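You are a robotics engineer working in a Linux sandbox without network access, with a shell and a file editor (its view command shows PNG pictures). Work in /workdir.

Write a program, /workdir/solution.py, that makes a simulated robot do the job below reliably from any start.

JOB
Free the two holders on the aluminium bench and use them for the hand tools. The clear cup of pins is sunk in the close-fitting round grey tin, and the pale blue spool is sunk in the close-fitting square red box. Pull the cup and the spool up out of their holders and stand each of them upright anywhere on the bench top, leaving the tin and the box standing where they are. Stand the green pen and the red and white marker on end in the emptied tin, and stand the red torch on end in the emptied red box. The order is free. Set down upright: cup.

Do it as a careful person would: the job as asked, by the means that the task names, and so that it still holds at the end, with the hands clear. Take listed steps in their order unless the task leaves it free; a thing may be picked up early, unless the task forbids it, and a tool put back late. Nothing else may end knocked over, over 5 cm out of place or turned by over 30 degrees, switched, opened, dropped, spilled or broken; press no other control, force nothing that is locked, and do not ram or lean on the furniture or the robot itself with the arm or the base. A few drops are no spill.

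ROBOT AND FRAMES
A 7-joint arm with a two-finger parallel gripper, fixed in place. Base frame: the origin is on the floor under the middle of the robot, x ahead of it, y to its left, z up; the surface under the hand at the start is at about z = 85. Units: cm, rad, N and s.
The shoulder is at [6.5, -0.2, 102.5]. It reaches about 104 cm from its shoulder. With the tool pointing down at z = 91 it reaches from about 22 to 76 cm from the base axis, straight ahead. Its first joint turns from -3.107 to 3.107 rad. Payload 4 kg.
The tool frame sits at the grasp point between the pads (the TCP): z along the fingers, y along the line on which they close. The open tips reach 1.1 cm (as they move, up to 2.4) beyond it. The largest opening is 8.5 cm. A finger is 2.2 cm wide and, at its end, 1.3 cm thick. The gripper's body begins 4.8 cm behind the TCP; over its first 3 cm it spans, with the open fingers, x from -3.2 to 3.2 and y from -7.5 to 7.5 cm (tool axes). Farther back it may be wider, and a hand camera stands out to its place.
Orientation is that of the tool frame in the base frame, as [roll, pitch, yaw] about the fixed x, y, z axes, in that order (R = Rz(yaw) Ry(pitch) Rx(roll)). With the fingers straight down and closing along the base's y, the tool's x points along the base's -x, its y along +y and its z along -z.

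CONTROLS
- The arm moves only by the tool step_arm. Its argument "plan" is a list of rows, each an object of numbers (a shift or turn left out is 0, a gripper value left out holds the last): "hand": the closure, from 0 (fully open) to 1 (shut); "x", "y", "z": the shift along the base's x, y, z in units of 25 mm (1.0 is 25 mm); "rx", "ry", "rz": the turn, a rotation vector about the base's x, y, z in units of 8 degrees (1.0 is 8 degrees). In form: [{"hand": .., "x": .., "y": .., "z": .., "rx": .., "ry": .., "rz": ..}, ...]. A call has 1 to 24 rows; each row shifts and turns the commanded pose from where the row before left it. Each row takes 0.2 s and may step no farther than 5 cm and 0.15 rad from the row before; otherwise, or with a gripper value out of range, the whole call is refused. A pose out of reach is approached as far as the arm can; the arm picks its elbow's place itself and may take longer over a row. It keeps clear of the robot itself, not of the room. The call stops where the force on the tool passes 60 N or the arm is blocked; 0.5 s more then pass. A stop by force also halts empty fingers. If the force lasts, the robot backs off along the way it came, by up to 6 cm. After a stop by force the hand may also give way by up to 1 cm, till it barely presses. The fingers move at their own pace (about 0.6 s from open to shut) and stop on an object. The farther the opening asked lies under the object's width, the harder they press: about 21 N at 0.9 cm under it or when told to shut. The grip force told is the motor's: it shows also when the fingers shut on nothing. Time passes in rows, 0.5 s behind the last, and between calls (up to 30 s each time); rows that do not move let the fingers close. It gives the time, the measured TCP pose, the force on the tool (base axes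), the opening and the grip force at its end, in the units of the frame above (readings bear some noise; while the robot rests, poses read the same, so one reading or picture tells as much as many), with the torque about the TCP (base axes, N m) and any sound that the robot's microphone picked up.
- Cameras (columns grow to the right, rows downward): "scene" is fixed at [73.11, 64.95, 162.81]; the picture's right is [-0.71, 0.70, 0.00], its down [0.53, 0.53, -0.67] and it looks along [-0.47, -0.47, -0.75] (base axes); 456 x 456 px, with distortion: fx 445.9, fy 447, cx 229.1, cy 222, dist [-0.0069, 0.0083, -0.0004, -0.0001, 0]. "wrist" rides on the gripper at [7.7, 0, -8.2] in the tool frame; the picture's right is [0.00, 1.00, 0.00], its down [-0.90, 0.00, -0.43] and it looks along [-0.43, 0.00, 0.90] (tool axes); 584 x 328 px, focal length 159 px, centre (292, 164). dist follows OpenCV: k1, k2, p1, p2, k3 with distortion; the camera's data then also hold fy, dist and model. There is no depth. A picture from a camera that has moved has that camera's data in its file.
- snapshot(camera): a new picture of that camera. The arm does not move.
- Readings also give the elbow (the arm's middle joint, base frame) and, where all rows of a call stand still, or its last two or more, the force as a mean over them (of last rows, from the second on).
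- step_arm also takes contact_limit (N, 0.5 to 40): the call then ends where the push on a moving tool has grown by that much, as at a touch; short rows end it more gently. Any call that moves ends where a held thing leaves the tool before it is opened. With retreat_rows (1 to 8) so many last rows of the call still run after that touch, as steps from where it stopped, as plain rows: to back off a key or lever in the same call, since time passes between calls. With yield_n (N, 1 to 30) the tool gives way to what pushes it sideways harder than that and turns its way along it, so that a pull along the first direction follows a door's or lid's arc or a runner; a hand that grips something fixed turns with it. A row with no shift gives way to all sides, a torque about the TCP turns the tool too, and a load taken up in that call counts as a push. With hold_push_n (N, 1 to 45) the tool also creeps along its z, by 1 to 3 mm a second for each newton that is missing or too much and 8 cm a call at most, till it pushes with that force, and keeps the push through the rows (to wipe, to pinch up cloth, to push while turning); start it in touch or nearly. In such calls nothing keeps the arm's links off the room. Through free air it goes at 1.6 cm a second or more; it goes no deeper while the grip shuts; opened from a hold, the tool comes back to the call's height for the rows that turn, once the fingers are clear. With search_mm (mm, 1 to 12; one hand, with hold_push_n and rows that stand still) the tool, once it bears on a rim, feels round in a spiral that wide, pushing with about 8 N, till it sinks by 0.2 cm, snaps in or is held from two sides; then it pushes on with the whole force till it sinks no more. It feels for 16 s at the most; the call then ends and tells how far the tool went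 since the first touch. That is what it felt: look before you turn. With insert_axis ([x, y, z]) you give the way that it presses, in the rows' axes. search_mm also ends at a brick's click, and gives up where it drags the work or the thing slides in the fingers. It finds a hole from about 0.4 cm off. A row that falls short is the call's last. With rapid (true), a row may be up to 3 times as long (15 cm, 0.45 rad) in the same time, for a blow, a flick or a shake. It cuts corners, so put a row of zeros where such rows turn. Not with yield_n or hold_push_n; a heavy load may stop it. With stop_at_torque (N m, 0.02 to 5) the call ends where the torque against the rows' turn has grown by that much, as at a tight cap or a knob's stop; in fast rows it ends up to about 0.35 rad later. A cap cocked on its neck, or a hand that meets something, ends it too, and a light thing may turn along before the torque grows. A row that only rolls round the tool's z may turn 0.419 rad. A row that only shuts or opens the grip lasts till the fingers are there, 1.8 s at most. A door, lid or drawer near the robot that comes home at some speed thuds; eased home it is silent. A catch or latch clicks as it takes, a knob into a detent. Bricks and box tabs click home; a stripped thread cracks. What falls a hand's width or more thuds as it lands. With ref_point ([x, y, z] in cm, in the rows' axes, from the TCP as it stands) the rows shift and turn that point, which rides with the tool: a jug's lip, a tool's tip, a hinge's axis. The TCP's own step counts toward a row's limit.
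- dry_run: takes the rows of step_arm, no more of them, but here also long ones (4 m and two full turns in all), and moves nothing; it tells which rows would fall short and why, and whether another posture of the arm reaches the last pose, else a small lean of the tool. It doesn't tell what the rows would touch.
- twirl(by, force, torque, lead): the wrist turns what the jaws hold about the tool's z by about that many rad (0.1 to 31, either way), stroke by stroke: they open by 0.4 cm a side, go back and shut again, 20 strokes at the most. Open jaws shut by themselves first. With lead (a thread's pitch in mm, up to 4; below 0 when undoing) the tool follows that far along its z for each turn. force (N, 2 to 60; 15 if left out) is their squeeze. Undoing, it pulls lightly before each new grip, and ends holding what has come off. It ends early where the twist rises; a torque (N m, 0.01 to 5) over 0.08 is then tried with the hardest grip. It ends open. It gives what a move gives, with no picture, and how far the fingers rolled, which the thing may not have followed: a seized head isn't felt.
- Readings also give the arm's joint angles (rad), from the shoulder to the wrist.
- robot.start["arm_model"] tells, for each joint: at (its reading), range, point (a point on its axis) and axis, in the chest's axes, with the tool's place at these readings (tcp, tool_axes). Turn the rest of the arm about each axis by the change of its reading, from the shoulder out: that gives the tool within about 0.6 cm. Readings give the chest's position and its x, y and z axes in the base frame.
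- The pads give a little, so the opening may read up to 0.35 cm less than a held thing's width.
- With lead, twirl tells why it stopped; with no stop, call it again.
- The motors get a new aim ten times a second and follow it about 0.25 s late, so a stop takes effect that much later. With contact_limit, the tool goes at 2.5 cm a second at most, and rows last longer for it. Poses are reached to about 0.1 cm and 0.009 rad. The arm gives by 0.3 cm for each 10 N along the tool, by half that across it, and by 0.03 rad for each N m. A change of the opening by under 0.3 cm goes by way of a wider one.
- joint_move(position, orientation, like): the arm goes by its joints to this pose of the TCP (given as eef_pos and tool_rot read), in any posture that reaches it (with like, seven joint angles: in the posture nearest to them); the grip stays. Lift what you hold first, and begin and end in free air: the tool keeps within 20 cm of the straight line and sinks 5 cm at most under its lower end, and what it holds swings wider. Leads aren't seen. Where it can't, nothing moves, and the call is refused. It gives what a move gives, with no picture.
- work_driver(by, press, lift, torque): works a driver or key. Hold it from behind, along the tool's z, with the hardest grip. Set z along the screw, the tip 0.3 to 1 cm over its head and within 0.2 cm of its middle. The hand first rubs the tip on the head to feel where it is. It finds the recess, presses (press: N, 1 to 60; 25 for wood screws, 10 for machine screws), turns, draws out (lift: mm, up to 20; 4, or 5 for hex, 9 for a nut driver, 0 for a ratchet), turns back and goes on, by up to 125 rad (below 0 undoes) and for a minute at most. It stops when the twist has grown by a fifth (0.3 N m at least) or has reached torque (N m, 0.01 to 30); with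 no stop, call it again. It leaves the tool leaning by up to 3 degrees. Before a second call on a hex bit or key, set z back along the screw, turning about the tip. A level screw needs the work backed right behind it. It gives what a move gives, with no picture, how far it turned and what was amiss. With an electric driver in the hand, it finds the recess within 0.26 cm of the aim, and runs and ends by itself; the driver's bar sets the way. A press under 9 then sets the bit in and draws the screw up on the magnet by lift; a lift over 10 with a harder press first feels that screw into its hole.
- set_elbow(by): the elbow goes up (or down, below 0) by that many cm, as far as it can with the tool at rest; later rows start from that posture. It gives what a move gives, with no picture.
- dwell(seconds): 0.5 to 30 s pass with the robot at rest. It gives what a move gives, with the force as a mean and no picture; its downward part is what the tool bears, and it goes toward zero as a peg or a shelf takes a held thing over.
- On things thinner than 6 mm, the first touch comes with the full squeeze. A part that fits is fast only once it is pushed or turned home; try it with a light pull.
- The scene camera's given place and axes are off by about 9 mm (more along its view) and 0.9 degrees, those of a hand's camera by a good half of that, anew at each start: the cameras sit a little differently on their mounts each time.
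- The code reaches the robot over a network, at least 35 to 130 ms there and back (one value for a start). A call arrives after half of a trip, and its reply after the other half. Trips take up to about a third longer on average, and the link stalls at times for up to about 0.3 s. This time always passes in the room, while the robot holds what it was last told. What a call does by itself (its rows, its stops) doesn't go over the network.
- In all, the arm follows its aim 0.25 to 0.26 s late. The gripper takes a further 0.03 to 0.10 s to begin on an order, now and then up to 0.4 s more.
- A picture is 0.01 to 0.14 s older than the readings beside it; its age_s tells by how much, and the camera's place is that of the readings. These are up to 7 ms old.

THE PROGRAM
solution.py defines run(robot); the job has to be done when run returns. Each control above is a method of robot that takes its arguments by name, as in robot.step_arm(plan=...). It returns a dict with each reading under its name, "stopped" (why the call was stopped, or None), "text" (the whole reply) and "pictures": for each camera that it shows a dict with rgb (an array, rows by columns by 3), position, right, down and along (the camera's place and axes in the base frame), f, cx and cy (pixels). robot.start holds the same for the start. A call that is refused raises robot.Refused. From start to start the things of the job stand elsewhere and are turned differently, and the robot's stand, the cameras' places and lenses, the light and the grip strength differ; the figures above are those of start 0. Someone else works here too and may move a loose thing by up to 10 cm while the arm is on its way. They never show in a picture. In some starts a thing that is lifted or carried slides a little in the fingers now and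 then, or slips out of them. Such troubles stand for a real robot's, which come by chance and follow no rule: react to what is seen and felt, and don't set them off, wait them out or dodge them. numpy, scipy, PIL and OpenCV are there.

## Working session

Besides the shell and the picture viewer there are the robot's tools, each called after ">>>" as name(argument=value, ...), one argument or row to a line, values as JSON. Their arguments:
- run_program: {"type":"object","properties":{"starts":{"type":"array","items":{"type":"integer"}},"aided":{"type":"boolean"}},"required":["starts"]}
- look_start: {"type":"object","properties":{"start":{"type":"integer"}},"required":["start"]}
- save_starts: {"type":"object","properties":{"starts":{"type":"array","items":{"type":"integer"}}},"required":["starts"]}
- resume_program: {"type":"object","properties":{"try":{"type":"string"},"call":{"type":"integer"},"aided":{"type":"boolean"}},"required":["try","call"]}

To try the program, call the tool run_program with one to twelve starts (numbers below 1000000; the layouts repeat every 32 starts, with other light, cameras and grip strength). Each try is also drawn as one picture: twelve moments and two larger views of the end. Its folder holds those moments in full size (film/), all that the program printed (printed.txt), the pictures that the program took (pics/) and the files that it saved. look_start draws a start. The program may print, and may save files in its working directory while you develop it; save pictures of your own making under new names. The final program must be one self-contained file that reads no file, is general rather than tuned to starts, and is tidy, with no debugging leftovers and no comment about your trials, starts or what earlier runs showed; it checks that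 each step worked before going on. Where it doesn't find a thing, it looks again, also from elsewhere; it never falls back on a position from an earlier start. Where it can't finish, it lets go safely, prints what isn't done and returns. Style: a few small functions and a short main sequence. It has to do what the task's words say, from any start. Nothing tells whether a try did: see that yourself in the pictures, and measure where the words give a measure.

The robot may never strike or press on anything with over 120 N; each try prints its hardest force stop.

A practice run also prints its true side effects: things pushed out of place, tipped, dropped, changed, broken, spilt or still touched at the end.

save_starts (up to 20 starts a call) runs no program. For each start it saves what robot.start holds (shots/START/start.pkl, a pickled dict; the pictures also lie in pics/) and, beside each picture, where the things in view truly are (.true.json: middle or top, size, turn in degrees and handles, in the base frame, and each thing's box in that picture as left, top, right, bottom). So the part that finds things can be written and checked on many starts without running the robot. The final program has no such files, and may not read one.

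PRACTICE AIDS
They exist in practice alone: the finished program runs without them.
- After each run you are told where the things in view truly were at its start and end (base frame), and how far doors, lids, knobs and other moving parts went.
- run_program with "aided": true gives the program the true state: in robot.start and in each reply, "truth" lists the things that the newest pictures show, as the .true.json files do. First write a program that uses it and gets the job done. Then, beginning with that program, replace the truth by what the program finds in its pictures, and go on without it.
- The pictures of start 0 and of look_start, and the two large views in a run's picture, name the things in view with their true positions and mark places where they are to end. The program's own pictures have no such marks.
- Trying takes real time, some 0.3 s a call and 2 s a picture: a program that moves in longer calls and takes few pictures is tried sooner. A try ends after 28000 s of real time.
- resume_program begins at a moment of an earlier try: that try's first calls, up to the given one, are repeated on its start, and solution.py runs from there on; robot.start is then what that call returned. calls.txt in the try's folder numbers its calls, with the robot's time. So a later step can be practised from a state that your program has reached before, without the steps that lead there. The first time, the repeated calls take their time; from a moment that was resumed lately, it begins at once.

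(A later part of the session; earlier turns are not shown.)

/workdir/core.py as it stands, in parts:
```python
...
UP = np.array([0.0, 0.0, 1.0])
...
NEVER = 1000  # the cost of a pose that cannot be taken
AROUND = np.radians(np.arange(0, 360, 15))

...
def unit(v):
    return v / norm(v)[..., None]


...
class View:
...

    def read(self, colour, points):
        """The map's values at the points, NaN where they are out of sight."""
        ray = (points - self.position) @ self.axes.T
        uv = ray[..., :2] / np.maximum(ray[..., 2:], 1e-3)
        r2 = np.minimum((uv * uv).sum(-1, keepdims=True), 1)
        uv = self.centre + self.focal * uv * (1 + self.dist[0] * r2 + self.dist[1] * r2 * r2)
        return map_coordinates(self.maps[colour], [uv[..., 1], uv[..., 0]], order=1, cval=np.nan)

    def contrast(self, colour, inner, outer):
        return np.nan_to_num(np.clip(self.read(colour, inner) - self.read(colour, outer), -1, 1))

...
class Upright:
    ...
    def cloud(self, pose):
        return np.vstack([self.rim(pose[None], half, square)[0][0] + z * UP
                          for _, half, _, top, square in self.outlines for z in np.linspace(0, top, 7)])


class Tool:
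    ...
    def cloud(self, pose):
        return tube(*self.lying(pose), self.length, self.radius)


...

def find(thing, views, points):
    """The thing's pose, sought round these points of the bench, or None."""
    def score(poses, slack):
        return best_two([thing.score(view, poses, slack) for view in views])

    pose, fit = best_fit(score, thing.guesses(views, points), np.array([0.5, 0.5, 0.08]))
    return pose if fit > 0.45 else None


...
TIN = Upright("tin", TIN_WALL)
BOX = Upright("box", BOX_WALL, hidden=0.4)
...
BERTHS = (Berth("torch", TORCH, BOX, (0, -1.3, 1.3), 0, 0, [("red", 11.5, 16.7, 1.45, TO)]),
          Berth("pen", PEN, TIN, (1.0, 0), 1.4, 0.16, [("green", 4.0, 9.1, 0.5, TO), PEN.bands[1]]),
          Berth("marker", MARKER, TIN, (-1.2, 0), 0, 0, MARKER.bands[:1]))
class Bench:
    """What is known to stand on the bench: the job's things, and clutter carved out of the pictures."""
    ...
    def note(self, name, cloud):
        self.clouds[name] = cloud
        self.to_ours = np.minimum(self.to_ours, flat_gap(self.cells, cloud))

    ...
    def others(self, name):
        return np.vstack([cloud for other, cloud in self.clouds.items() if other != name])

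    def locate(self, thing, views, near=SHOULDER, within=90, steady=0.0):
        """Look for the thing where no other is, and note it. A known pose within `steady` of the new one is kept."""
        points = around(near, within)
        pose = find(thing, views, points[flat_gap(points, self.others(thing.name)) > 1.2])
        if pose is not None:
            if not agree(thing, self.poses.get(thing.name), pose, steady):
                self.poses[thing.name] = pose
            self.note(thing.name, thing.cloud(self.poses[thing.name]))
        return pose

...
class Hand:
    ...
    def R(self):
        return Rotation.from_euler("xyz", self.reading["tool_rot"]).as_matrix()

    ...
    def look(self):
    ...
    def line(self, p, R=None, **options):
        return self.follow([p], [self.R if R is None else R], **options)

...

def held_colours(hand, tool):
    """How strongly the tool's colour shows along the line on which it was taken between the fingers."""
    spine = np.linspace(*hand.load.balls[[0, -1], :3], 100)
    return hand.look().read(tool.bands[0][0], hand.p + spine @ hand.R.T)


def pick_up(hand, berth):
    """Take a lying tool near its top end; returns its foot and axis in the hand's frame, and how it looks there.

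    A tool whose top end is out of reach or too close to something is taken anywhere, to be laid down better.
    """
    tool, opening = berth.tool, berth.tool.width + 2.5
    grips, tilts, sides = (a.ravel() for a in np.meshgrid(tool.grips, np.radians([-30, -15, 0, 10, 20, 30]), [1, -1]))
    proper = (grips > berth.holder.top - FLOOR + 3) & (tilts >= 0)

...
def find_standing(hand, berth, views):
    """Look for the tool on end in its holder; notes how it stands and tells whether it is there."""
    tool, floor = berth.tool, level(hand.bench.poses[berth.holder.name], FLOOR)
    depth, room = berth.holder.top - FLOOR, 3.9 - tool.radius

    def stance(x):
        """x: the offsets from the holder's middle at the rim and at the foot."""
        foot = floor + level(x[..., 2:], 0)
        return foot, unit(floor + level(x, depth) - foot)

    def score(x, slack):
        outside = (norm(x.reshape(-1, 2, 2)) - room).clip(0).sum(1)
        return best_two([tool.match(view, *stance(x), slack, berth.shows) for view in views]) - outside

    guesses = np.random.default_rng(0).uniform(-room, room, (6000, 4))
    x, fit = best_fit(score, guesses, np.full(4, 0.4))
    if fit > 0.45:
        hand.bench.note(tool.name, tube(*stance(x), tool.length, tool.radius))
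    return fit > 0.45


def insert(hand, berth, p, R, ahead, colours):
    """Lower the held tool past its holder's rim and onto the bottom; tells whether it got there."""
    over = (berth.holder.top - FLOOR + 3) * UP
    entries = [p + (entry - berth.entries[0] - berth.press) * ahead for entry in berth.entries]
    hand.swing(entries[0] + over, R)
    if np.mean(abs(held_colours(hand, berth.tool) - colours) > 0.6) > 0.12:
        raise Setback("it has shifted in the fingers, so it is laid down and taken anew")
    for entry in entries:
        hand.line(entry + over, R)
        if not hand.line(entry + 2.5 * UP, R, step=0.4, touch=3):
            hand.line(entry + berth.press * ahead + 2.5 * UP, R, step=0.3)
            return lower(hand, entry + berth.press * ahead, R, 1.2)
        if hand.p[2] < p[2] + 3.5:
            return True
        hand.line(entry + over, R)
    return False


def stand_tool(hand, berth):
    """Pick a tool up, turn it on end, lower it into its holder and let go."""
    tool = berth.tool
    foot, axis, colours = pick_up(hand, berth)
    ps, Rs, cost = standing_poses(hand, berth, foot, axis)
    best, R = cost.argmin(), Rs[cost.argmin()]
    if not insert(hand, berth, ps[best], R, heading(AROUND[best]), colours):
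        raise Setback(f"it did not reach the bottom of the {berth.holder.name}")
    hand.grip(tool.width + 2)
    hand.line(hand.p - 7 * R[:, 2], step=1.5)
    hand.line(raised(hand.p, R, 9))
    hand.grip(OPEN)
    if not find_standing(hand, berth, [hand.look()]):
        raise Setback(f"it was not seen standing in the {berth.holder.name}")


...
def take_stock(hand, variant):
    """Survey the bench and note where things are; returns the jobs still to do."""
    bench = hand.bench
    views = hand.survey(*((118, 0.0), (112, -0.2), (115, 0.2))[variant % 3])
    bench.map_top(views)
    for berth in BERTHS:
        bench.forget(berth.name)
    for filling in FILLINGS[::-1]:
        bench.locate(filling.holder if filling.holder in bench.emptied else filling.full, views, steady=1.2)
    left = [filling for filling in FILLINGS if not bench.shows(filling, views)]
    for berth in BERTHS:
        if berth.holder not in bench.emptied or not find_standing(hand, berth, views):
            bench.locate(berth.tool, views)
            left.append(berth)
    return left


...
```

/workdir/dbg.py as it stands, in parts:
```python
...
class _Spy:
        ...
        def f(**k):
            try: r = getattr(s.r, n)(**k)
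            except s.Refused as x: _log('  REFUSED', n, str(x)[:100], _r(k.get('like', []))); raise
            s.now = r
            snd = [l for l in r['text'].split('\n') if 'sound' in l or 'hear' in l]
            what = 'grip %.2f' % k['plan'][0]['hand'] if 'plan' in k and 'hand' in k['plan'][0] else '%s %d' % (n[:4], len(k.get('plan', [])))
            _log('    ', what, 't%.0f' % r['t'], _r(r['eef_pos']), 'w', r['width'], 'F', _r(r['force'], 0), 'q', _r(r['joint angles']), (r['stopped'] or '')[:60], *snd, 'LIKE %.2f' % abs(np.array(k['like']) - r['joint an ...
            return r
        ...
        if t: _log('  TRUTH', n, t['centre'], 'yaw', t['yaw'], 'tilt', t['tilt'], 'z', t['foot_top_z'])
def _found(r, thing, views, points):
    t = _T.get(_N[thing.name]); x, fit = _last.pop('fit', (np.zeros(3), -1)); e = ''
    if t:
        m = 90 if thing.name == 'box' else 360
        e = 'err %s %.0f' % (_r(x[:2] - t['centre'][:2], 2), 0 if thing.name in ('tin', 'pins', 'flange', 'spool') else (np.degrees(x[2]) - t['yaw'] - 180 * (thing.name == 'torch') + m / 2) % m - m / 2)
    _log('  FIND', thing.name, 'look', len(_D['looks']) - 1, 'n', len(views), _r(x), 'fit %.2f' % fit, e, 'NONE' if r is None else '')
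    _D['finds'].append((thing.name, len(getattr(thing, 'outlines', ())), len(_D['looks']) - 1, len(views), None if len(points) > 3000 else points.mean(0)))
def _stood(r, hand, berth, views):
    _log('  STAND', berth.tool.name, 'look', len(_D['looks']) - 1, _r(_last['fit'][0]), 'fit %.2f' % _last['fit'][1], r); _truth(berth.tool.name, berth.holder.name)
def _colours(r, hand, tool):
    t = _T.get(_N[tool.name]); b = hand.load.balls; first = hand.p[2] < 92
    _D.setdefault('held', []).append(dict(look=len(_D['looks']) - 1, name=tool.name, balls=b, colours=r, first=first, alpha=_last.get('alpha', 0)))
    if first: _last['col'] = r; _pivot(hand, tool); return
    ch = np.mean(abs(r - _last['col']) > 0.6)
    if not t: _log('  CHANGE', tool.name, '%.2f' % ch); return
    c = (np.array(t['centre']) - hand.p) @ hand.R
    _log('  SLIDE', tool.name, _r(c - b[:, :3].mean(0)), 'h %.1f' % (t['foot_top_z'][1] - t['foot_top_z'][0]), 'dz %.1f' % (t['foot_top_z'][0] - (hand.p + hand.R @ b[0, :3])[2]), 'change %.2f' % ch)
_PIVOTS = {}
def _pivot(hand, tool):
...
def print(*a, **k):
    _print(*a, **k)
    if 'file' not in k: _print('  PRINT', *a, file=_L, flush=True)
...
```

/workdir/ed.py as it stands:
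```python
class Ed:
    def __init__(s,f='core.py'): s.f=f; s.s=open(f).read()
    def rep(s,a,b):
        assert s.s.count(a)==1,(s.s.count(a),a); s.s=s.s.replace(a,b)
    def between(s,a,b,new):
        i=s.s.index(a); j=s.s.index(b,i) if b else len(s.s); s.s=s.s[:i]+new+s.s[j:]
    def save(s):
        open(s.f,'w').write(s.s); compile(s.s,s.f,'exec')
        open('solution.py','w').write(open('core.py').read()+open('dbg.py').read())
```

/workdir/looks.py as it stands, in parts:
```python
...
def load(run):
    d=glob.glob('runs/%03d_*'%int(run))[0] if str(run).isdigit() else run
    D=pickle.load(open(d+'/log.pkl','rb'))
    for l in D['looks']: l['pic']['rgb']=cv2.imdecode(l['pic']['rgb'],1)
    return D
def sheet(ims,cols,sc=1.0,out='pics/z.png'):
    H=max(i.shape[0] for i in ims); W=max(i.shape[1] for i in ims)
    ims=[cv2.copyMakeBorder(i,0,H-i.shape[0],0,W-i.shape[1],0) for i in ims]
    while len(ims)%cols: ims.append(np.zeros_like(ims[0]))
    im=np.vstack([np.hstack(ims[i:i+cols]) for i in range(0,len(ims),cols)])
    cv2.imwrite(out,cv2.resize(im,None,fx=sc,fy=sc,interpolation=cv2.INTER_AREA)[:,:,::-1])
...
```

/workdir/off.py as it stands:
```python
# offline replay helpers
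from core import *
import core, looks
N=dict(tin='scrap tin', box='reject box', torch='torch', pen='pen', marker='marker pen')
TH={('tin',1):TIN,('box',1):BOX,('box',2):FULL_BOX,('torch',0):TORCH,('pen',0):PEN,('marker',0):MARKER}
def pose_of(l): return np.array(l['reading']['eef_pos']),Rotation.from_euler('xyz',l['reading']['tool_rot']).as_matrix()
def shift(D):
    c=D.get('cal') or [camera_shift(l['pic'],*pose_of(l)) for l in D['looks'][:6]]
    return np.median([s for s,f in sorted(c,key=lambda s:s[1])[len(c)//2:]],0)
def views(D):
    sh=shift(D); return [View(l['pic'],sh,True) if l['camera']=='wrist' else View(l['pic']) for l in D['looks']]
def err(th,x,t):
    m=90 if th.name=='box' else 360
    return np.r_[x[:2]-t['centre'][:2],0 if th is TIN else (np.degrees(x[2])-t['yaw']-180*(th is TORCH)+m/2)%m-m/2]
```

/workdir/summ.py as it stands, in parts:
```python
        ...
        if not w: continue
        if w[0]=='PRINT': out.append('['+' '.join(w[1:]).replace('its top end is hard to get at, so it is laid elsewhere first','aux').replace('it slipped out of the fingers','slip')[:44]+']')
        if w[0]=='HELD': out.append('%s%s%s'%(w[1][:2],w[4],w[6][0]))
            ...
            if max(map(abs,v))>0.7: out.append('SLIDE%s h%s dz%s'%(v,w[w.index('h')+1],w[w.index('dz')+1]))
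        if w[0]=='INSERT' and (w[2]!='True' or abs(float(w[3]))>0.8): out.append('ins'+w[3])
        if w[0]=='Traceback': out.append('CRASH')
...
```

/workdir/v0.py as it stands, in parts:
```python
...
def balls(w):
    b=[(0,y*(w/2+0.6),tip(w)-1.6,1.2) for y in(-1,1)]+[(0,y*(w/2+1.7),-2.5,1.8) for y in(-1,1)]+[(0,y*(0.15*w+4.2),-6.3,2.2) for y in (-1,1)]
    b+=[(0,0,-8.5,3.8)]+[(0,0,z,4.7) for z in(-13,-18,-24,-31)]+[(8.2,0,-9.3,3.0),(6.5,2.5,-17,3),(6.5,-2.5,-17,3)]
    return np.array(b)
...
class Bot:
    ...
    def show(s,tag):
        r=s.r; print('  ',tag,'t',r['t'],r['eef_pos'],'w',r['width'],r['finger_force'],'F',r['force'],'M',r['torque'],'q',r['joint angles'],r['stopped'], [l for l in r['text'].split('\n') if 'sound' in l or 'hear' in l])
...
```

```bash
cd /workdir && grep -vE "CAL|^     (join|grip|dwel)|TRUTH (box|tin|pen|marker)|FIND (pen|marker|tin)|STAND (pen|marker)" runs/017_start17/log.txt | cut -c1-150 | sed -n '/HELD spool/,$p' | grep -v "^     step" | head -70
```

```text
  HELD spool 6.67 tilt 0 cam -
  LOWER 0.11 True
  FIND box look 10 n 1 [57.5, 28.7, 0.8] fit 0.75 err [0.2, -0.27] -1 
  FIND flange look 10 n 1 [47.3, 18.8, -0.0] fit 0.91 err [0.09, -0.09] 0 
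  TRUTH spool [47.2, 18.9, 89.7] yaw -49.0 tilt 0 z [85.0, 94.5]
  FIND torch look 11 n 1 [43.5, -5.4, 2.5] fit 0.94 err [0.06, 0.1] -0 
  FIND torch look 12 n 1 [43.6, -5.5, 2.5] fit 0.98 err [0.18, -0.04] 0 
  HELD torch 3.0 tilt 10 cam dn
  SLIDE torch [-0.1, 0.1, -0.3] h 17.0 dz -0.2 change 0.38
  PRINT torch: it has shifted in the fingers, so it is laid down and taken anew
  LOWER 0.19 True
  FIND box look 19 n 5 [57.5, 29.2, 0.8] fit 0.91 err [0.2, 0.21] -1 
  STAND torch look 19 [1.1, 0.5, 1.3, -0.6] fit 0.27 False
  TRUTH torch [45.9, -1.3, 87.2] yaw -40.0 tilt 0 z [85.0, 89.4]
  FIND torch look 19 n 5 [46.1, -1.3, 2.4] fit 0.78 err [0.18, -0.03] 0 
  FIND torch look 20 n 1 [46.0, -1.2, 2.5] fit 0.94 err [0.13, 0.08] 1 
  FIND torch look 21 n 1 [46.3, -1.4, 2.5] fit 0.98 err [0.38, -0.07] 1 
  HELD torch 2.96 tilt 20 cam dn
  PRINT torch: it slipped out of the fingers
  FIND box look 27 n 5 [57.7, 29.0, 0.8] fit 0.92 err [0.36, 0.03] -0 
  STAND torch look 27 [-1.3, -0.5, -1.5, 0.3] fit 0.33 False
  TRUTH torch [45.7, -0.9, 87.2] yaw -39.0 tilt 0 z [85.0, 89.4]
  FIND torch look 27 n 5 [46.0, -1.0, 2.5] fit 0.82 err [0.29, -0.13] 0 
  FIND torch look 28 n 1 [45.9, -0.8, 2.5] fit 0.95 err [0.17, 0.08] 1 
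  FIND torch look 29 n 1 [45.9, -0.9, 2.5] fit 0.98 err [0.25, 0.01] 0 
  HELD torch 3.01 tilt 20 cam dn
  SLIDE torch [-0.2, 0.1, -0.4] h 17.0 dz -0.2 change 0.28
  PRINT torch: it has shifted in the fingers, so it is laid down and taken anew
  LOWER 0.09 True
  REFUSED joint_move it found no way there; nothing moved [1.5, 0.2, -0.0, 1.3, -0.0, 1.4, 0.0]
  FIND box look 36 n 5 [57.6, 29.0, 0.8] fit 0.89 err [0.32, -0.01] -1 
  STAND torch look 36 [0.0, -1.1, -0.8, 1.4] fit 0.50 True
  TRUTH torch [43.5, 3.4, 87.2] yaw -40.0 tilt 0 z [85.0, 89.4]
  HELD pen 0.91 tilt 20 cam up
  SLIDE pen [0.0, -0.1, 0.0] h 14.2 dz -0.1 change 0.01
  LOWER 0.01 True
  INSERT pen True 0.0
  REFUSED joint_move it found no way there; nothing moved [1.5, 0.3, 0.0, 1.8, 0.1, 0.8, -0.2]
  HELD marker 2.03 tilt 20 cam up
  SLIDE marker [-0.2, 0.0, -0.1] h 13.5 dz 0.1 change 0.00
  LOWER -0.14 True
  INSERT marker True -0.1
  FIND box look 51 n 5 [57.7, 29.1, 0.8] fit 0.92 err [0.45, 0.09] -1 
  STAND torch look 51 [-1.3, -0.6, -1.4, 0.1] fit 0.31 False
  TRUTH torch [43.5, 3.4, 87.2] yaw -40.0 tilt 0 z [85.0, 89.4]
  FIND torch look 51 n 5 [43.7, 3.3, 2.4] fit 0.78 err [0.24, -0.11] 0 
  FIND torch look 52 n 1 [43.6, 3.5, 2.5] fit 0.94 err [0.08, 0.06] 1 
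  FIND torch look 53 n 1 [43.6, 3.3, 2.5] fit 0.98 err [0.15, -0.05] 1 
  HELD torch 2.96 tilt 20 cam dn
  SLIDE torch [0.0, 0.0, -0.4] h 17.0 dz -0.0 change 0.23
  PRINT torch: it has shifted in the fingers, so it is laid down and taken anew
  LOWER 0.04 True
  REFUSED joint_move it found no way there; nothing moved [1.5, 0.2, -0.0, 1.3, -0.0, 1.4, 0.0]
  FIND box look 60 n 5 [57.6, 29.0, 0.8] fit 0.87 err [0.31, 0.04] -1 
  STAND torch look 60 [-0.1, -1.1, -0.9, 1.5] fit 0.49 True
  TRUTH torch [43.5, 3.3, 87.2] yaw -40.0 tilt 0 z [85.0, 89.4]
  PRINT Done.
  TRUTH cup [22.4, 39.7, 89.3] yaw -21.0 tilt 0 z [85.0, 93.5]
  TRUTH spool [47.2, 18.9, 89.7] yaw -49.0 tilt 0 z [85.0, 94.5]
  TRUTH torch [43.5, 3.3, 87.2] yaw -40.0 tilt 0 z [85.0, 89.4]
  CPU 168
```

```bash
cd /workdir && cat > held.py <<'E'
from off import *
import sys
ims=[]
for d in sys.argv[1:]:
    D=looks.load(d); V=views(D)
    for h in D['held']:
        l=D['looks'][h['look']]; v=V[h['look']]; p,R=pose_of(l); im=l['pic']['rgb'].copy()
        sp=p+np.linspace(*h['balls'][[0,-1],:3],100)@R.T; ray=(sp-v.position)@v.axes.T; uv=v.centre+v.focal*ray[:,:2]/ray[:,2:]
        for (a,b),c in zip(uv,h['colours']):
            if np.isfinite(c): cv2.line(im,(345,int(b)),(351,int(b)),(int(255*c),int(255*c),255-int(255*c)),1)
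        for a,b in uv[[0,-1]]: cv2.circle(im,(int(a),int(b)),2,(0,255,255),-1)
        im=im[:,232:352].copy(); cv2.putText(im,'%s %d a%d'%(d[-2:],h['look'],h['alpha']),(2,12),0,0.4,(255,255,0),1); ims.append(im)
looks.sheet(ims,min(14,len(ims)))
E
python held.py runs/017_start17
```

```text
(no output)
```

View /workdir/pics/z.png

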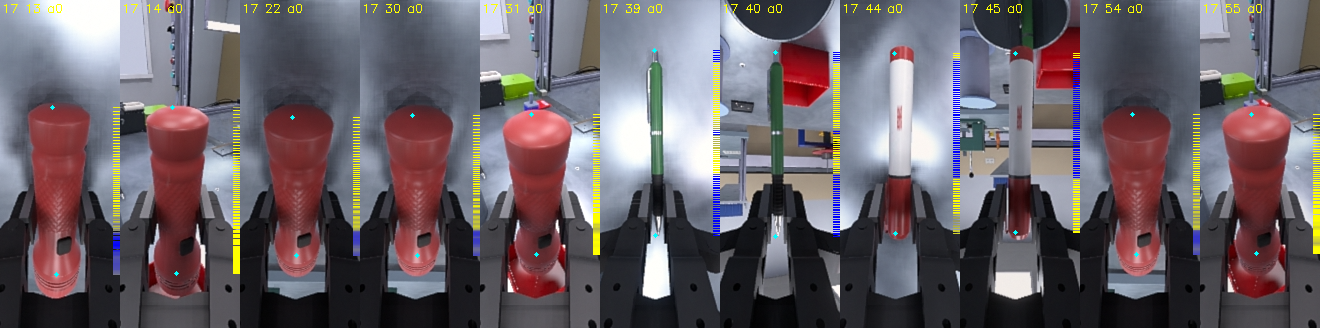

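```bash
cd /workdir && python - <<'E'
from off import *
import pickle
for o in pickle.load(open('inhand.pkl','rb')):
    if o['name']!='torch': continue
    D=pickle.load(open('runs/'+o['run']+'/log.pkl','rb')); r=D['looks'][o['k']]['reading']; R=o['R']
    off=(np.array(o['t']['centre'])-o['p']); a=unit(R[:,2]*[1,1,0])
    print(o['run'],'ahead %.1f'%(off@a),'tau %.3f'%(np.array(r['torque'])@np.cross(UP,a)),r['force'],r['finger_force'],r['width'])
E
```

```text
013_start18 ahead 0.7 tau 0.000 [1.2, -0.1, -1.9] 37.5 2.95
013_start28 ahead 0.3 tau 0.014 [0.2, 0.5, -2.5] 25.9 2.95
013_start4 ahead 0.7 tau 0.007 [0.3, -0.2, -1.6] 38.9 2.94
013_start5 ahead 0.4 tau 0.007 [-0.8, 0.1, -2.4] 39.9 2.97
013_start6 ahead 0.4 tau 0.008 [0.3, -0.3, -2.1] 23.3 2.96
013_start7 ahead 0.5 tau -0.007 [0.6, 0.8, -3.3] 27.4 2.94
013_start9 ahead 0.8 tau -0.007 [-0.6, -0.2, -1.7] 45.0 2.96
014_start12 ahead 0.3 tau -0.010 [-0.2, 0.4, -1.7] 39.1 2.96
014_start13 ahead 0.9 tau 0.036 [-0.2, -0.2, -2.5] 40.6 2.93
014_start14 ahead 0.6 tau 0.008 [-0.8, 0.1, -1.7] 27.5 2.97
014_start2 ahead 0.6 tau 0.042 [0.1, 0.0, -2.1] 42.1 2.97
014_start22 ahead 0.7 tau 0.060 [0.6, -0.1, -2.4] 19.5 2.97
014_start23 ahead 0.5 tau 0.042 [-0.1, 0.0, -2.9] 33.2 2.96
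014_start29 ahead 0.8 tau -0.021 [0.2, -0.6, -2.3] 37.6 2.98
014_start3 ahead 0.6 tau 0.003 [-0.1, 1.1, -1.6] 21.5 2.98
014_start31 ahead 0.9 tau 0.020 [0.7, -0.8, -1.7] 41.2 3.01
014_start7 ahead 0.7 tau 0.070 [1.0, 0.3, -2.5] 27.1 2.97
014_start8 ahead 0.6 tau -0.000 [1.0, -0.5, -2.9] 40.1 2.96
014_start9 ahead 0.8 tau 0.007 [-0.3, 0.1, -1.7] 45.0 2.95
015_start13 ahead 0.4 tau 0.007 [0.7, -0.2, -1.7] 40.5 2.96
015_start18 ahead 0.6 tau 0.060 [-1.6, -0.6, -2.4] 37.9 2.96
015_start2 ahead 0.4 tau -0.046 [0.4, 0.3, -2.8] 42.2 2.94
015_start29 ahead 0.7 tau -0.010 [0.0, 0.4, -1.5] 37.9 2.99
015_start3 ahead 0.4 tau 0.002 [0.8, -0.2, -2.0] 22.0 2.99
015_start9 ahead 0.8 tau 0.007 [-0.6, 0.0, -2.4] 44.2 3.0
016_start10 ahead 0.6 tau 0.009 [-0.3, 0.7, -2.4] 33.9 2.96
016_start11 ahead 0.6 tau 0.026 [0.6, -0.9, -1.6] 23.7 2.95
016_start15 ahead 0.5 tau -0.024 [0.0, 0.5, -2.2] 20.8 2.96
016_start16 ahead 0.6 tau 0.022 [0.0, 0.3, -2.4] 36.8 2.96
016_start17 ahead 0.7 tau 0.027 [0.6, -0.2, -2.5] 39.4 2.96
016_start19 ahead 0.6 tau 0.057 [1.1, -0.2, -3.5] 23.0 2.96
016_start20 ahead 0.8 tau 0.008 [0.8, -0.7, -2.1] 41.7 2.93
016_start21 ahead 0.5 tau -0.014 [1.4, -0.7, -2.8] 30.1 2.97
016_start24 ahead 0.7 tau 0.039 [-0.1, 0.6, -2.3] 42.5 2.94
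016_start25 ahead 0.6 tau 0.050 [-0.1, -0.2, -1.2] 35.6 3.01
016_start26 ahead 0.5 tau -0.036 [-0.1, -0.5, -3.0] 32.7 2.95
016_start27 ahead 2.8 tau 0.079 [-0.5, 0.1, -2.8] 42.4 3.02
```

```bash
cd /workdir && cat > standev.py <<'E'
# for each 5-view survey in the logs: standing fit and lying fit of each tool against the truth
from off import *
import glob,sys,re,types,pickle
from multiprocessing import Pool
def one(d):
    out=[]
    D=looks.load(d); V=None
    ks=sorted({f[2] for f in D['finds'] if f[3]==5 and f[2]>4})
    for k in ks[-2:]:
        V=V or views(D); vs=V[k-4:k+1]; T=D['looks'][k]['truth']
        b=Bench(); h=types.SimpleNamespace(bench=b)
        for th in (BOX,TIN):
            t=T[N[th.name]]; b.poses[th.name]=np.r_[t['centre'][:2],np.radians(t['yaw'])]; b.note(th.name,th.cloud(b.poses[th.name]))
        last=[]; bf=core.best_fit
        core.best_fit=lambda *a:(last.append(bf(*a)),last[-1])[1]
        for be in BERTHS:
            t=T[N[be.name]]; st=t['centre'][2]>90.2
            r=find_standing(h,be,vs); s=last[-1][1]; keep=b.clouds.pop(be.name,None)
            b.locate(be.tool,vs); l=last[-1][1]
            if st and keep is not None: b.clouds[be.name]=keep
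            out.append((be.name,st,round(s,2),round(l,2),d[5:],k))
        core.best_fit=bf
    return out
if __name__=='__main__':
    ds=sorted(glob.glob('runs/01[5-7]_*'))
    R=sum(Pool(2).map(one,ds,1),[]); pickle.dump(R,open('standev.pkl','wb'))
    for n in ('torch','pen','marker'):
        for st in (True,False): print(n,'standing' if st else 'lying',sorted((float(r[2]),float(r[3])) for r in R if r[0]==n and r[1]==st))
E
OMP_NUM_THREADS=1 OPENBLAS_NUM_THREADS=1 timeout 570 python standev.py
```

```text
torch standing [(0.6, 0.47), (0.61, 0.51), (0.62, 0.44), (0.68, 0.52), (0.7, 0.42), (0.7, 0.48), (0.71, 0.42), (0.71, 0.49), (0.74, 0.44), (0.76, 0.53), (0.77, 0.53), (0.8, 0.44), (0.8, 0.54), (0.83, 0.56), (0.85, 0.45), (0.87, 0.44), (0.89, 0.31), (0.9, 0.39), (0.9, 0.49), (0.91, 0.58), (0.94, 0.5), (0.96, 0.54), (0.96, 0.62), (0.98, 0.43), (1.0, 0.49)]
torch lying [(0.28, 0.83), (0.29, 0.57), (0.29, 0.78), (0.37, 0.53), (0.5, 0.79)]
pen standing [(0.69, 0.36), (0.73, 0.38), (0.74, 0.41), (0.75, 0.39), (0.79, 0.35), (0.79, 0.38), (0.79, 0.48), (0.8, 0.42), (0.81, 0.45), (0.83, 0.53), (0.83, 0.55), (0.85, 0.44), (0.86, 0.49), (0.86, 0.56), (0.88, 0.45), (0.88, 0.52), (0.89, 0.51), (0.89, 0.58), (0.9, 0.46), (0.94, 0.64), (0.96, 0.58), (0.96, 0.63), (0.96, 0.65), (0.97, 0.61), (0.99, 0.59)]
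pen lying [(0.3, 0.66), (0.3, 0.75), (0.32, 0.98), (0.37, 0.78), (0.38, 0.91)]
marker standing [(0.77, 0.36), (0.78, 0.39), (0.79, 0.44), (0.82, 0.33), (0.84, 0.33), (0.88, 0.35), (0.88, 0.36), (0.89, 0.35), (0.9, 0.34), (0.9, 0.35), (0.9, 0.41), (0.9, 0.45), (0.91, 0.37), (0.92, 0.38), (0.94, 0.33), (0.94, 0.37), (0.95, 0.38), (0.97, 0.34), (0.99, 0.37), (0.99, 0.47)]
marker lying [(0.06, 0.9), (0.08, 0.9), (0.1, 0.86), (0.1, 0.97), (0.15, 0.52), (0.21, 0.82), (0.24, 0.93), (0.25, 0.84), (0.33, 0.92), (0.42, 0.93)]
```

```bash
cd /workdir && python - <<'E'
from ed import Ed
e=Ed()
e.between('    def read(self','    def contrast(','''    def pixels(self, points):
        """The rows and the columns at which the points show."""
        ray = (points - self.position) @ self.axes.T
        uv = ray[..., :2] / np.maximum(ray[..., 2:], 1e-3)
        r2 = np.minimum((uv * uv).sum(-1, keepdims=True), 1)
        uv = self.centre + self.focal * uv * (1 + self.dist[0] * r2 + self.dist[1] * r2 * r2)
        return uv[..., 1], uv[..., 0]

    def read(self, colour, points):
        """The map's values at the points, NaN where they are out of sight."""
        return map_coordinates(self.maps[colour], self.pixels(points), order=1, cval=np.nan)

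''')
e.rep("AROUND = np","SEEN = 0.45  # the least fit at which a thing counts as seen\nAROUND = np")
e.rep("def find(thing, views, points):","def find(thing, views, points, least=SEEN):")
e.rep("return pose if fit > 0.45 else None","return pose if fit > least else None")
e.rep("within=90, steady=0.0):","within=90, steady=0.0, least=SEEN):")
e.rep("self.others(thing.name)) > 1.2])","self.others(thing.name)) > 1.2], least)")
e.rep("notes how it stands and tells whether it is there.","notes how it stands and returns the fit.")
e.rep("    if fit > 0.45:\n","    if fit > SEEN:\n")
e.rep("    return fit > 0.45\n","    return fit\n")
e.rep("if not find_standing(hand, berth, [hand.look()]):","if find_standing(hand, berth, [hand.look()]) <= SEEN:")
e.rep('''        if berth.holder not in bench.emptied or not find_standing(hand, berth, views):
            bench.locate(berth.tool, views)
            left.append(berth)
''','''        standing = find_standing(hand, berth, views) if berth.holder in bench.emptied else 0
        lying = bench.locate(berth.tool, views, least=max(standing, SEEN))
        if lying is not None or standing <= SEEN:
            left.append(berth)
''')
e.between('def held_colours(','def pick_up(','''def held_colours(hand, tool):
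    """How strongly the held tool's colour shows in each of the picture's rows that it crosses."""
    view, half = hand.look(), int(4 + 4 * tool.radius)
    rows, columns = view.pixels(hand.p + hand.load.balls[:, :3] @ hand.R.T)
    middle = int(columns.mean())
    window = np.s_[max(int(rows.min()) - 2 * half, 0):int(rows.max()) + 2 * half, middle - half:middle + half + 1]
    return view.maps[tool.bands[0][0]][window].max(1)


''')
e.rep("    if np.mean(abs(held_colours(hand, berth.tool) - colours) > 0.6) > 0.12:","    if np.sum(colours - held_colours(hand, berth.tool, window) > 0.6) > 8:")
e.s=e.s.replace("held_colours(hand, berth.tool, window)","held_colours(hand, berth.tool)")
# keep the profile the full height of the picture so that both looks line up
e.between('    middle = int(columns.mean())','def pick_up(','''    strip = view.maps[tool.bands[0][0]][:, int(columns.mean()) - half:][:, :2 * half + 1].max(1)
    return strip * (abs(np.arange(len(strip)) - rows[[0, -1]].mean()) < np.ptp(rows) / 2 + 2 * half)


''')
e.save()
d=Ed('dbg.py')
d.rep("ch = np.mean(abs(r - _last['col']) > 0.6)","ch = np.sum(_last['col'] - r > 0.6)")
d.s=d.s.replace("'change %.2f'","'change %d'").replace("'%.2f' % ch","'%d' % ch")
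d.rep("def _found(r, thing, views, points):","def _found(r, thing, views, points, *a):")
d.rep("'fit %.2f' % _last['fit'][1], r)","'fit %.2f' % _last['fit'][1])")
d.rep("_PIVOTS = {}","_PIVOTS = dict(torch=[25, 12], pen=[15, 4], marker=[25, 12])")
d.save()
s=open('held.py').read()
s=s.replace("for (a,b),c in zip(uv,h['colours']):","for b,c in enumerate(h['colours']):"); open('held.py','w').write(s)
s=open('summ.py').read()
s=s.replace("        if w[0]=='INSERT'","        if w[0] in('SLIDE','CHANGE'): out.append('c'+w[-1])\n        if w[0]=='PIVOT': out.append('P'+w[-1])\n        if w[0]=='INSERT'").replace(".replace('it slipped",".replace('it has shifted in the fingers, so it is laid down and taken anew','shift').replace('it slipped")
open('summ.py','w').write(s)
E
python -c "import solution"
```

```text
(no output)
```

>>> run_program(
  starts=[10,11,21,26],
  aided=true,
)

```text
start 10: the program ran to its end; ended at 840 s after 405 calls; force stops 0; side effects: none; picture: runs/018_start10/film.png
truly, at the start (base frame, cm): pin cup middle [38.2, 24.1, 89.7], turned -45.0 degrees; aluminium bench top top [47.0, 44.0, 85.0], turned -45.0 degrees; sleeving spool middle [53.7, 18.4, 90.1], turned -45.0 degrees; marker pen middle [32.9, 51.8, 85.9], turned -142.0 degrees; scrap tin middle [38.2, 24.1, 88.5], turned -45.0 degrees; pen middle [14.7, 34.1, 85.5], turned -56.0 degrees; torch middle [43.8, 5.0, 87.2], turned 90.0 degrees; reject box middle [53.7, 18.4, 87.9], turned -45.0 degrees; hopper lid middle [16.8, 75.2, 99.0], turned to -0.0 degrees (shut 0.0, open 112.0); backlight button middle [5.4, 73.8, 88.4], slid to -0.0 (shut 0.0, open 0.4)
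truly, at the end (base frame, cm): pin cup middle [48.2, 41.5, 89.3], turned -37.0 degrees; aluminium bench top top [47.0, 44.0, 85.0], turned -45.0 degrees; sleeving spool middle [63.8, 1.3, 89.7], turned -66.0 degrees; marker pen middle [38.3, 23.0, 92.1], turned 107.0 degrees; scrap tin middle [37.6, 24.9, 88.5], turned -46.0 degrees; pen middle [36.2, 27.5, 92.5], turned 121.0 degrees; torch middle [53.4, 18.8, 93.6], turned -51.0 degrees; reject box middle [53.8, 18.4, 87.9], turned -45.0 degrees; hopper lid middle [16.8, 75.2, 99.0], turned to -0.0 degrees (shut 0.0, open 112.0)
truly, parts that move: hopper lid turns from 0 (shut) to 112 (open) degrees: -0 at the start, -0 to -0 on the way, -0 at the end; backlight button slides from 0 (shut) to 4 (open) mm: -0 at the start, -0 to -0 on the way, -0 at the end; feed button slides from 0 (shut) to 4 (open) mm: -0 at the start, -0 to -0 on the way, -0 at the end; shake button slides from 0 (shut) to 4 (open) mm: -0 at the start, -0 to -0 on the way, -0 at the end
torch: it has shifted in the fingers, so it is laid down and taken anew
torch: it has shifted in the fingers, so it is laid down and taken anew
pen: it has shifted in the fingers, so it is laid down and taken anew
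marker: the arm fell short
marker: it has shifted in the fingers, so it is laid down and taken anew
Done.

start 11: the program ran to its end; ended at 753 s after 372 calls; force stops 0; side effects: none; picture: runs/018_start11/film.png
truly, at the start (base frame, cm): pin cup middle [40.2, 30.5, 89.7], turned -45.0 degrees; aluminium bench top top [43.5, 40.5, 85.0], turned -45.0 degrees; sleeving spool middle [55.8, 24.8, 90.1], turned -45.0 degrees; marker pen middle [36.7, 56.9, 85.9], turned 1.0 degrees; scrap tin middle [40.2, 30.5, 88.5], turned -45.0 degrees; pen middle [24.6, 18.0, 85.5], turned 40.0 degrees; torch middle [43.4, -0.7, 87.2], turned -141.0 degrees; reject box middle [55.8, 24.8, 87.9], turned -45.0 degrees; pressed parts dish middle [68.9, 5.3, 85.4], turned -45.0 degrees
truly, at the end (base frame, cm): pin cup middle [18.1, 36.5, 89.3], turned -15.0 degrees; aluminium bench top top [43.5, 40.5, 85.0], turned -45.0 degrees; sleeving spool middle [55.9, 41.9, 89.7], turned -31.0 degrees; marker pen middle [40.6, 29.3, 92.1], turned 109.0 degrees; scrap tin middle [40.0, 30.9, 88.5], turned -44.0 degrees; pen middle [38.6, 33.5, 92.4], turned 119.0 degrees; torch middle [55.8, 25.3, 93.6], turned 114.0 degrees; reject box middle [55.8, 24.8, 87.9], turned -45.0 degrees; hopper lid middle [13.3, 71.7, 99.0], turned to -0.0 degrees (shut 0.0, open 112.0); turning post middle [44.1, 75.6, 89.3], turned -45.0 degrees
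truly, parts that move: shake button slides from 0 (shut) to 4 (open) mm: -0 at the start, -0 to -0 on the way, -0 at the end; hopper lid turns from 0 (shut) to 112 (open) degrees: -0 at the start, -0 to -0 on the way, -0 at the end; backlight button slides from 0 (shut) to 4 (open) mm: -0 at the start, -0 to -0 on the way, -0 at the end; feed button slides from 0 (shut) to 4 (open) mm: -0 at the start, -0 to -0 on the way, -0 at the end
torch: it has shifted in the fingers, so it is laid down and taken anew
pen: it has shifted in the fingers, so it is laid down and taken anew
pen: it has shifted in the fingers, so it is laid down and taken anew
marker: the arm fell short
marker: it has shifted in the fingers, so it is laid down and taken anew
Done.

start 21: the program ran to its end; ended at 651 s after 326 calls; force stops 0; side effects: none; picture: runs/018_start21/film.png
truly, at the start (base frame, cm): pin cup middle [53.1, 31.9, 89.7], turned -45.0 degrees; aluminium bench top top [50.5, 40.5, 85.0], turned -45.0 degrees; sleeving spool middle [68.6, 26.3, 90.1], turned -45.0 degrees; marker pen middle [28.0, 41.6, 85.9], turned 68.0 degrees; scrap tin middle [53.1, 31.9, 88.5], turned -45.0 degrees; pen middle [29.2, 31.9, 85.5], turned 31.0 degrees; torch middle [45.6, 7.7, 87.2], turned -94.0 degrees; reject box middle [68.6, 26.3, 87.9], turned -45.0 degrees; hopper lid middle [20.3, 71.7, 99.0], turned to -0.0 degrees (shut 0.0, open 112.0); backlight button middle [8.9, 70.2, 88.4], slid to -0.0 (shut 0.0, open 0.4); shake button middle [6.6, 72.6, 88.4], slid to -0.0 (shut 0.0, open 0.4)
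truly, at the end (base frame, cm): pin cup middle [44.2, 40.8, 89.3], turned -32.0 degrees; sleeving spool middle [64.9, 40.4, 89.7], turned -33.0 degrees; marker pen middle [53.3, 30.8, 92.1], turned 94.0 degrees; scrap tin middle [53.8, 32.4, 88.5], turned -45.0 degrees; pen middle [56.4, 33.8, 92.5], turned 22.0 degrees; torch middle [69.2, 26.4, 93.6], turned 40.0 degrees; reject box middle [68.6, 26.3, 87.9], turned -45.0 degrees; hopper lid middle [20.3, 71.7, 99.0], turned to -0.0 degrees (shut 0.0, open 112.0); backlight button middle [8.9, 70.2, 88.4], slid to -0.0 (shut 0.0, open 0.4); shake button middle [6.6, 72.6, 88.4], slid to -0.0 (shut 0.0, open 0.4); feed button middle [4.3, 74.9, 88.4], slid to -0.0 (shut 0.0, open 0.4)
truly, parts that move: hopper lid turns from 0 (shut) to 112 (open) degrees: -0 at the start, -0 to -0 on the way, -0 at the end; backlight button slides from 0 (shut) to 4 (open) mm: -0 at the start, -0 to -0 on the way, -0 at the end; shake button slides from 0 (shut) to 4 (open) mm: -0 at the start, -0 to -0 on the way, -0 at the end; feed button slides from 0 (shut) to 4 (open) mm: -0 at the start, -0 to -0 on the way, -0 at the end
torch: it has shifted in the fingers, so it is laid down and taken anew
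pen: it has shifted in the fingers, so it is laid down and taken anew
marker: the arm fell short
marker: it has shifted in the fingers, so it is laid down and taken anew
Done.

start 26: the program ran to its end; ended at 783 s after 398 calls; force stops 0; side effects: none; picture: runs/018_start26/film.png
truly, at the start (base frame, cm): pin cup middle [52.2, 31.0, 89.7], turned -45.0 degrees; aluminium bench top top [50.5, 40.5, 85.0], turned -45.0 degrees; sleeving spool middle [67.7, 25.3, 90.1], turned -45.0 degrees; marker pen middle [54.1, 45.1, 85.9], turned -102.0 degrees; scrap tin middle [52.2, 31.0, 88.5], turned -45.0 degrees; pen middle [25.1, 42.6, 85.5], turned -122.0 degrees; torch middle [32.8, 17.4, 87.2], turned -179.0 degrees; reject box middle [67.7, 25.3, 87.9], turned -45.0 degrees
truly, at the end (base frame, cm): pin cup middle [58.1, 8.8, 89.3], turned -70.0 degrees; aluminium bench top top [50.5, 40.5, 85.0], turned -45.0 degrees; sleeving spool middle [57.0, 18.9, 89.7], turned -46.0 degrees; marker pen middle [51.2, 31.4, 92.1], turned -26.0 degrees; scrap tin middle [52.9, 31.0, 88.5], turned -47.0 degrees; pen middle [53.1, 29.5, 90.8], turned -79.0 degrees; torch middle [67.4, 25.3, 93.6], turned -36.0 degrees; reject box middle [67.7, 25.3, 87.9], turned -45.0 degrees; pressed parts dish middle [76.0, 5.3, 85.4], turned -45.0 degrees
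truly, parts that move: hopper lid turns from 0 (shut) to 112 (open) degrees: -0 at the start, -0 to -0 on the way, -0 at the end; shake button slides from 0 (shut) to 4 (open) mm: -0 at the start, -0 to -0 on the way, -0 at the end; feed button slides from 0 (shut) to 4 (open) mm: -0 at the start, -0 to -0 on the way, -0 at the end; backlight button slides from 0 (shut) to 4 (open) mm: -0 at the start, -0 to -0 on the way, -0 at the end
torch: it has shifted in the fingers, so it is laid down and taken anew
torch: it has shifted in the fingers, so it is laid down and taken anew
pen: the arm fell short
marker: it did not reach the bottom of the tin
marker: it has shifted in the fingers, so it is laid down and taken anew
Done.
```

```bash
cd /workdir && python summ.py 18 | sed 's/SLIDE\[[^]]*\] h[^ ]* dz[^ ]*//g'; grep -B7 "fell short" runs/018_start10/log.txt runs/018_start26/log.txt -h| cut -c1-200; grep -B14 -A3 "did not reach" runs/018_start26/log.txt | cut -c1-160; python held.py runs/018_start21 runs/018_start26
```

```text
10: cu0- sp0- to30d P25 c49 [torch: shift] low3.94 low3.80 low3.73 low3.73 to30d P12 c15 [torch: shift] low1.86 to20d c0 pe10d P15  c25 [pen: shift] pe10d P4 c6 ma20u P25 [marker: the arm fell short] low4.43 low4.49 low4.00 low3.83 ma20u P12 c14 [marker: shift] low2.14 ma20u c0 [Done.] cpu190 cu93.5 sp94.5 to102.1 pe99.6 ma98.9
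11: cu0- sp0- to30d P25 c43 [torch: shift] low3.97 low0.97 to20d P12 c2 pe0- P15  c32 [pen: shift] pe30u P4 c9 [pen: shift] pe0- c2 ma0- P25 [marker: the arm fell short] ma0- P12  c11 [marker: shift] low2.09 ma30u c0 [Done.] cpu176 cu93.5 sp94.5 to102.1 pe99.5 ma98.9
21: cu0- sp10u to10d P25  c10 [torch: shift] low4.22 low4.20 low4.18 low4.16 to0- P12 c2 pe10u P15  c25 [pen: shift] pe20d P4 c6 ma20d P25 [marker: the arm fell short] ma20d P12  c12 [marker: shift] low2.04 ma20d c0 [Done.] cpu153 cu93.5 sp94.5 to102.1 pe99.6 ma98.9
26: cu0- sp10u to30d P25 c39 [torch: shift] low4.09 low4.04 low3.91 low3.84 to30d P12 c14 [torch: shift] low1.89 to30d c0 pe20u P15 [pen: the arm fell short] pe20d P4 c8 ma10u P25  c0 ins9.6 [marker: it did not reach the bottom of the t] low4.55 low4.47 low4.45 low4.45 ma20d P12  c16 [marker: shift] low2.23 ma20d c0 [Done.] cpu176 cu93.5 sp94.5 to102.1 pe96.6 ma98.9
     step 6 t595 [29.1, 48.7, 92.6] w 2.05 F [0.0, 0.0, 1.0] q [2.3, 0.8, 1.4, 2.1, 1.6, -0.4, -2.4]  
  REFUSED joint_move it found no way there; nothing moved [2.3, 0.4, 1.4, 2.1, 1.6, -0.4, -2.4]
     step 4 t597 [27.6, 50.2, 103.4] w 2.05 F [0.0, 0.0, -1.0] q [2.3, 0.7, 1.7, 2.1, 1.5, -0.8, -2.4]  
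  REFUSED joint_move it found no way there; nothing moved [1.5, 0.3, 0.9, 2.1, 0.7, 0.3, -1.8]
     step 9 t600 [53.2, 23.6, 102.2] w 2.05 F [-0.0, 1.0, -1.0] q [1.7, 1.0, 1.9, 2.1, 1.7, -0.9, -3.1]  
  REFUSED joint_move it found no way there; nothing moved [0.6, 0.2, 0.5, 2.0, -0.2, 0.9, -1.2]
     step 7 t601 [52.5, 23.0, 101.9] w 2.05 F [-0.0, -1.0, 0.0] q [1.6, 1.3, 2.1, 2.1, 1.6, -1.3, -3.1]  
  PRINT marker: the arm fell short
--
     grip 1.00 t381 [22.7, 38.3, 87.7] w 0.91 F [0.0, 0.0, 0.0] q [1.7, 0.4, 0.6, 2.5, 0.3, -0.2, -0.5]  
     step 6 t386 [22.8, 38.2, 92.6] w 0.91 F [-0.0, -1.0, -0.0] q [0.8, 0.2, -0.6, 2.4, -1.5, -0.3, 1.3]  
     join 0 t388 [23.2, 38.6, 95.0] w 0.91 F [0.0, -0.0, 0.0] q [0.8, 0.1, -0.6, 2.4, -1.5, -0.3, 1.3]  LIKE 0.02
  REFUSED joint_move it found no way there; nothing moved [0.9, 0.2, -0.4, 2.1, -0.6, 0.3, 1.2]
     step 6 t390 [16.9, 48.4, 100.4] w 0.91 F [1.0, 0.0, -1.0] q [0.2, 0.5, -1.4, 2.1, -2.1, -0.4, 2.8]  
  REFUSED joint_move it found no way there; nothing moved [1.0, 0.3, -0.2, 1.8, 0.2, 0.8, 1.2]
     step 6 t392 [24.7, 43.3, 97.9] w 0.91 F [-1.0, 0.0, -1.0] q [0.4, 1.3, -2.1, 1.9, -1.7, -1.8, 3.1]  
  PRINT pen: the arm fell short
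     grip 1.00 t530 [53.4, 40.5, 87.6] w 2.01 F [1.0, 0.0, 0.0] q [0.2, 0.7, -0.4, 1.6, -0.4, 0.4, 1.2]  
     step 6 t532 [53.5, 40.6, 92.7] w 2.01 F [1.0, 0.0, 0.0] q [0.2, 0.7, -0.4, 1.6, -0.4, 0.6, 1.1]  
     join 0 t533 [54.0, 40.8, 107.9] w 2.01 F [1.0, 0.0, 0.0] q [0.2, 0.4, -0.4, 1.6, -0.4, 0.6, 1.1]  LIKE 0.01
     join 0 t536 [45.1, 31.3, 100.9] w 2.01 F [0.0, 0.0, -0.0] q [0.7, 0.4, -0.2, 1.6, 0.5, 1.1, 0.9]  LIKE 0.00
     join 0 t540 [48.4, 28.9, 120.2] w 2.01 F [0.0, -1.0, -2.0] q [1.2, 0.4, 0.0, 1.6, 1.3, 1.6, 0.8]  LIKE 0.00
     join 0 t541 [49.6, 32.2, 105.8] w 2.01 F [1.0, -1.0, -0.0] q [1.2, 0.7, 0.0, 1.6, 1.3, 1.6, 0.8]  LIKE 0.00
  SLIDE marker [-0.9, 0.0, 1.8] h 13.0 dz 0.8 change 0
     step 1 t542 [49.7, 32.2, 105.8] w 2.01 F [1.0, 0.0, 0.0] q [1.2, 0.7, 0.0, 1.6, 1.3, 1.6, 0.8]  
     step 18 t546 [49.7, 32.3, 101.5] w 2.01 F [1.0, 0.0, -1.0] q [1.2, 0.8, 0.0, 1.6, 1.3, 1.5, 0.7] stopped in row 13: the force on the tool changed by as muc
     step 1 t546 [49.7, 32.1, 105.6] w 2.01 F [0.0, 0.0, -1.0] q [1.2, 0.7, 0.0, 1.6, 1.3, 1.6, 0.8]  
     step 1 t547 [50.7, 31.8, 106.0] w 2.01 F [1.0, 1.0, -0.0] q [1.2, 0.7, 0.0, 1.6, 1.3, 1.5, 0.8]  
     step 19 t550 [50.7, 31.6, 101.9] w 2.01 F [-0.0, -0.0, 2.0] q [1.2, 0.8, 0.0, 1.6, 1.3, 1.5, 0.7] stopped in row 13: the force on the tool changed by as mu
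     step 1 t551 [50.6, 31.4, 105.8] w 2.01 F [0.0, 0.0, -0.0] q [1.2, 0.7, 0.0, 1.6, 1.3, 1.5, 0.8]  
  INSERT marker False 9.6
  PRINT marker: it did not reach the bottom of the tin
     dwel 0 t554 [50.6, 31.4, 105.8] w 2.01 F [-1.0, 0.0, -1.0] q [1.2, 0.7, 0.0, 1.6, 1.3, 1.5, 0.8]  
     step 1 t554 [50.6, 31.4, 107.0] w 2.01 F [-1.0, 1.0, -0.0] q [1.2, 0.7, 0.0, 1.6, 1.3, 1.5, 0.8]  
     join 0 t556 [49.9, 29.6, 116.5] w 2.01 F [1.0, -0.0, -1.0] q [1.2, 0.5, 0.0, 1.6, 1.3, 1.6, 0.8]  LIKE 0.01
```

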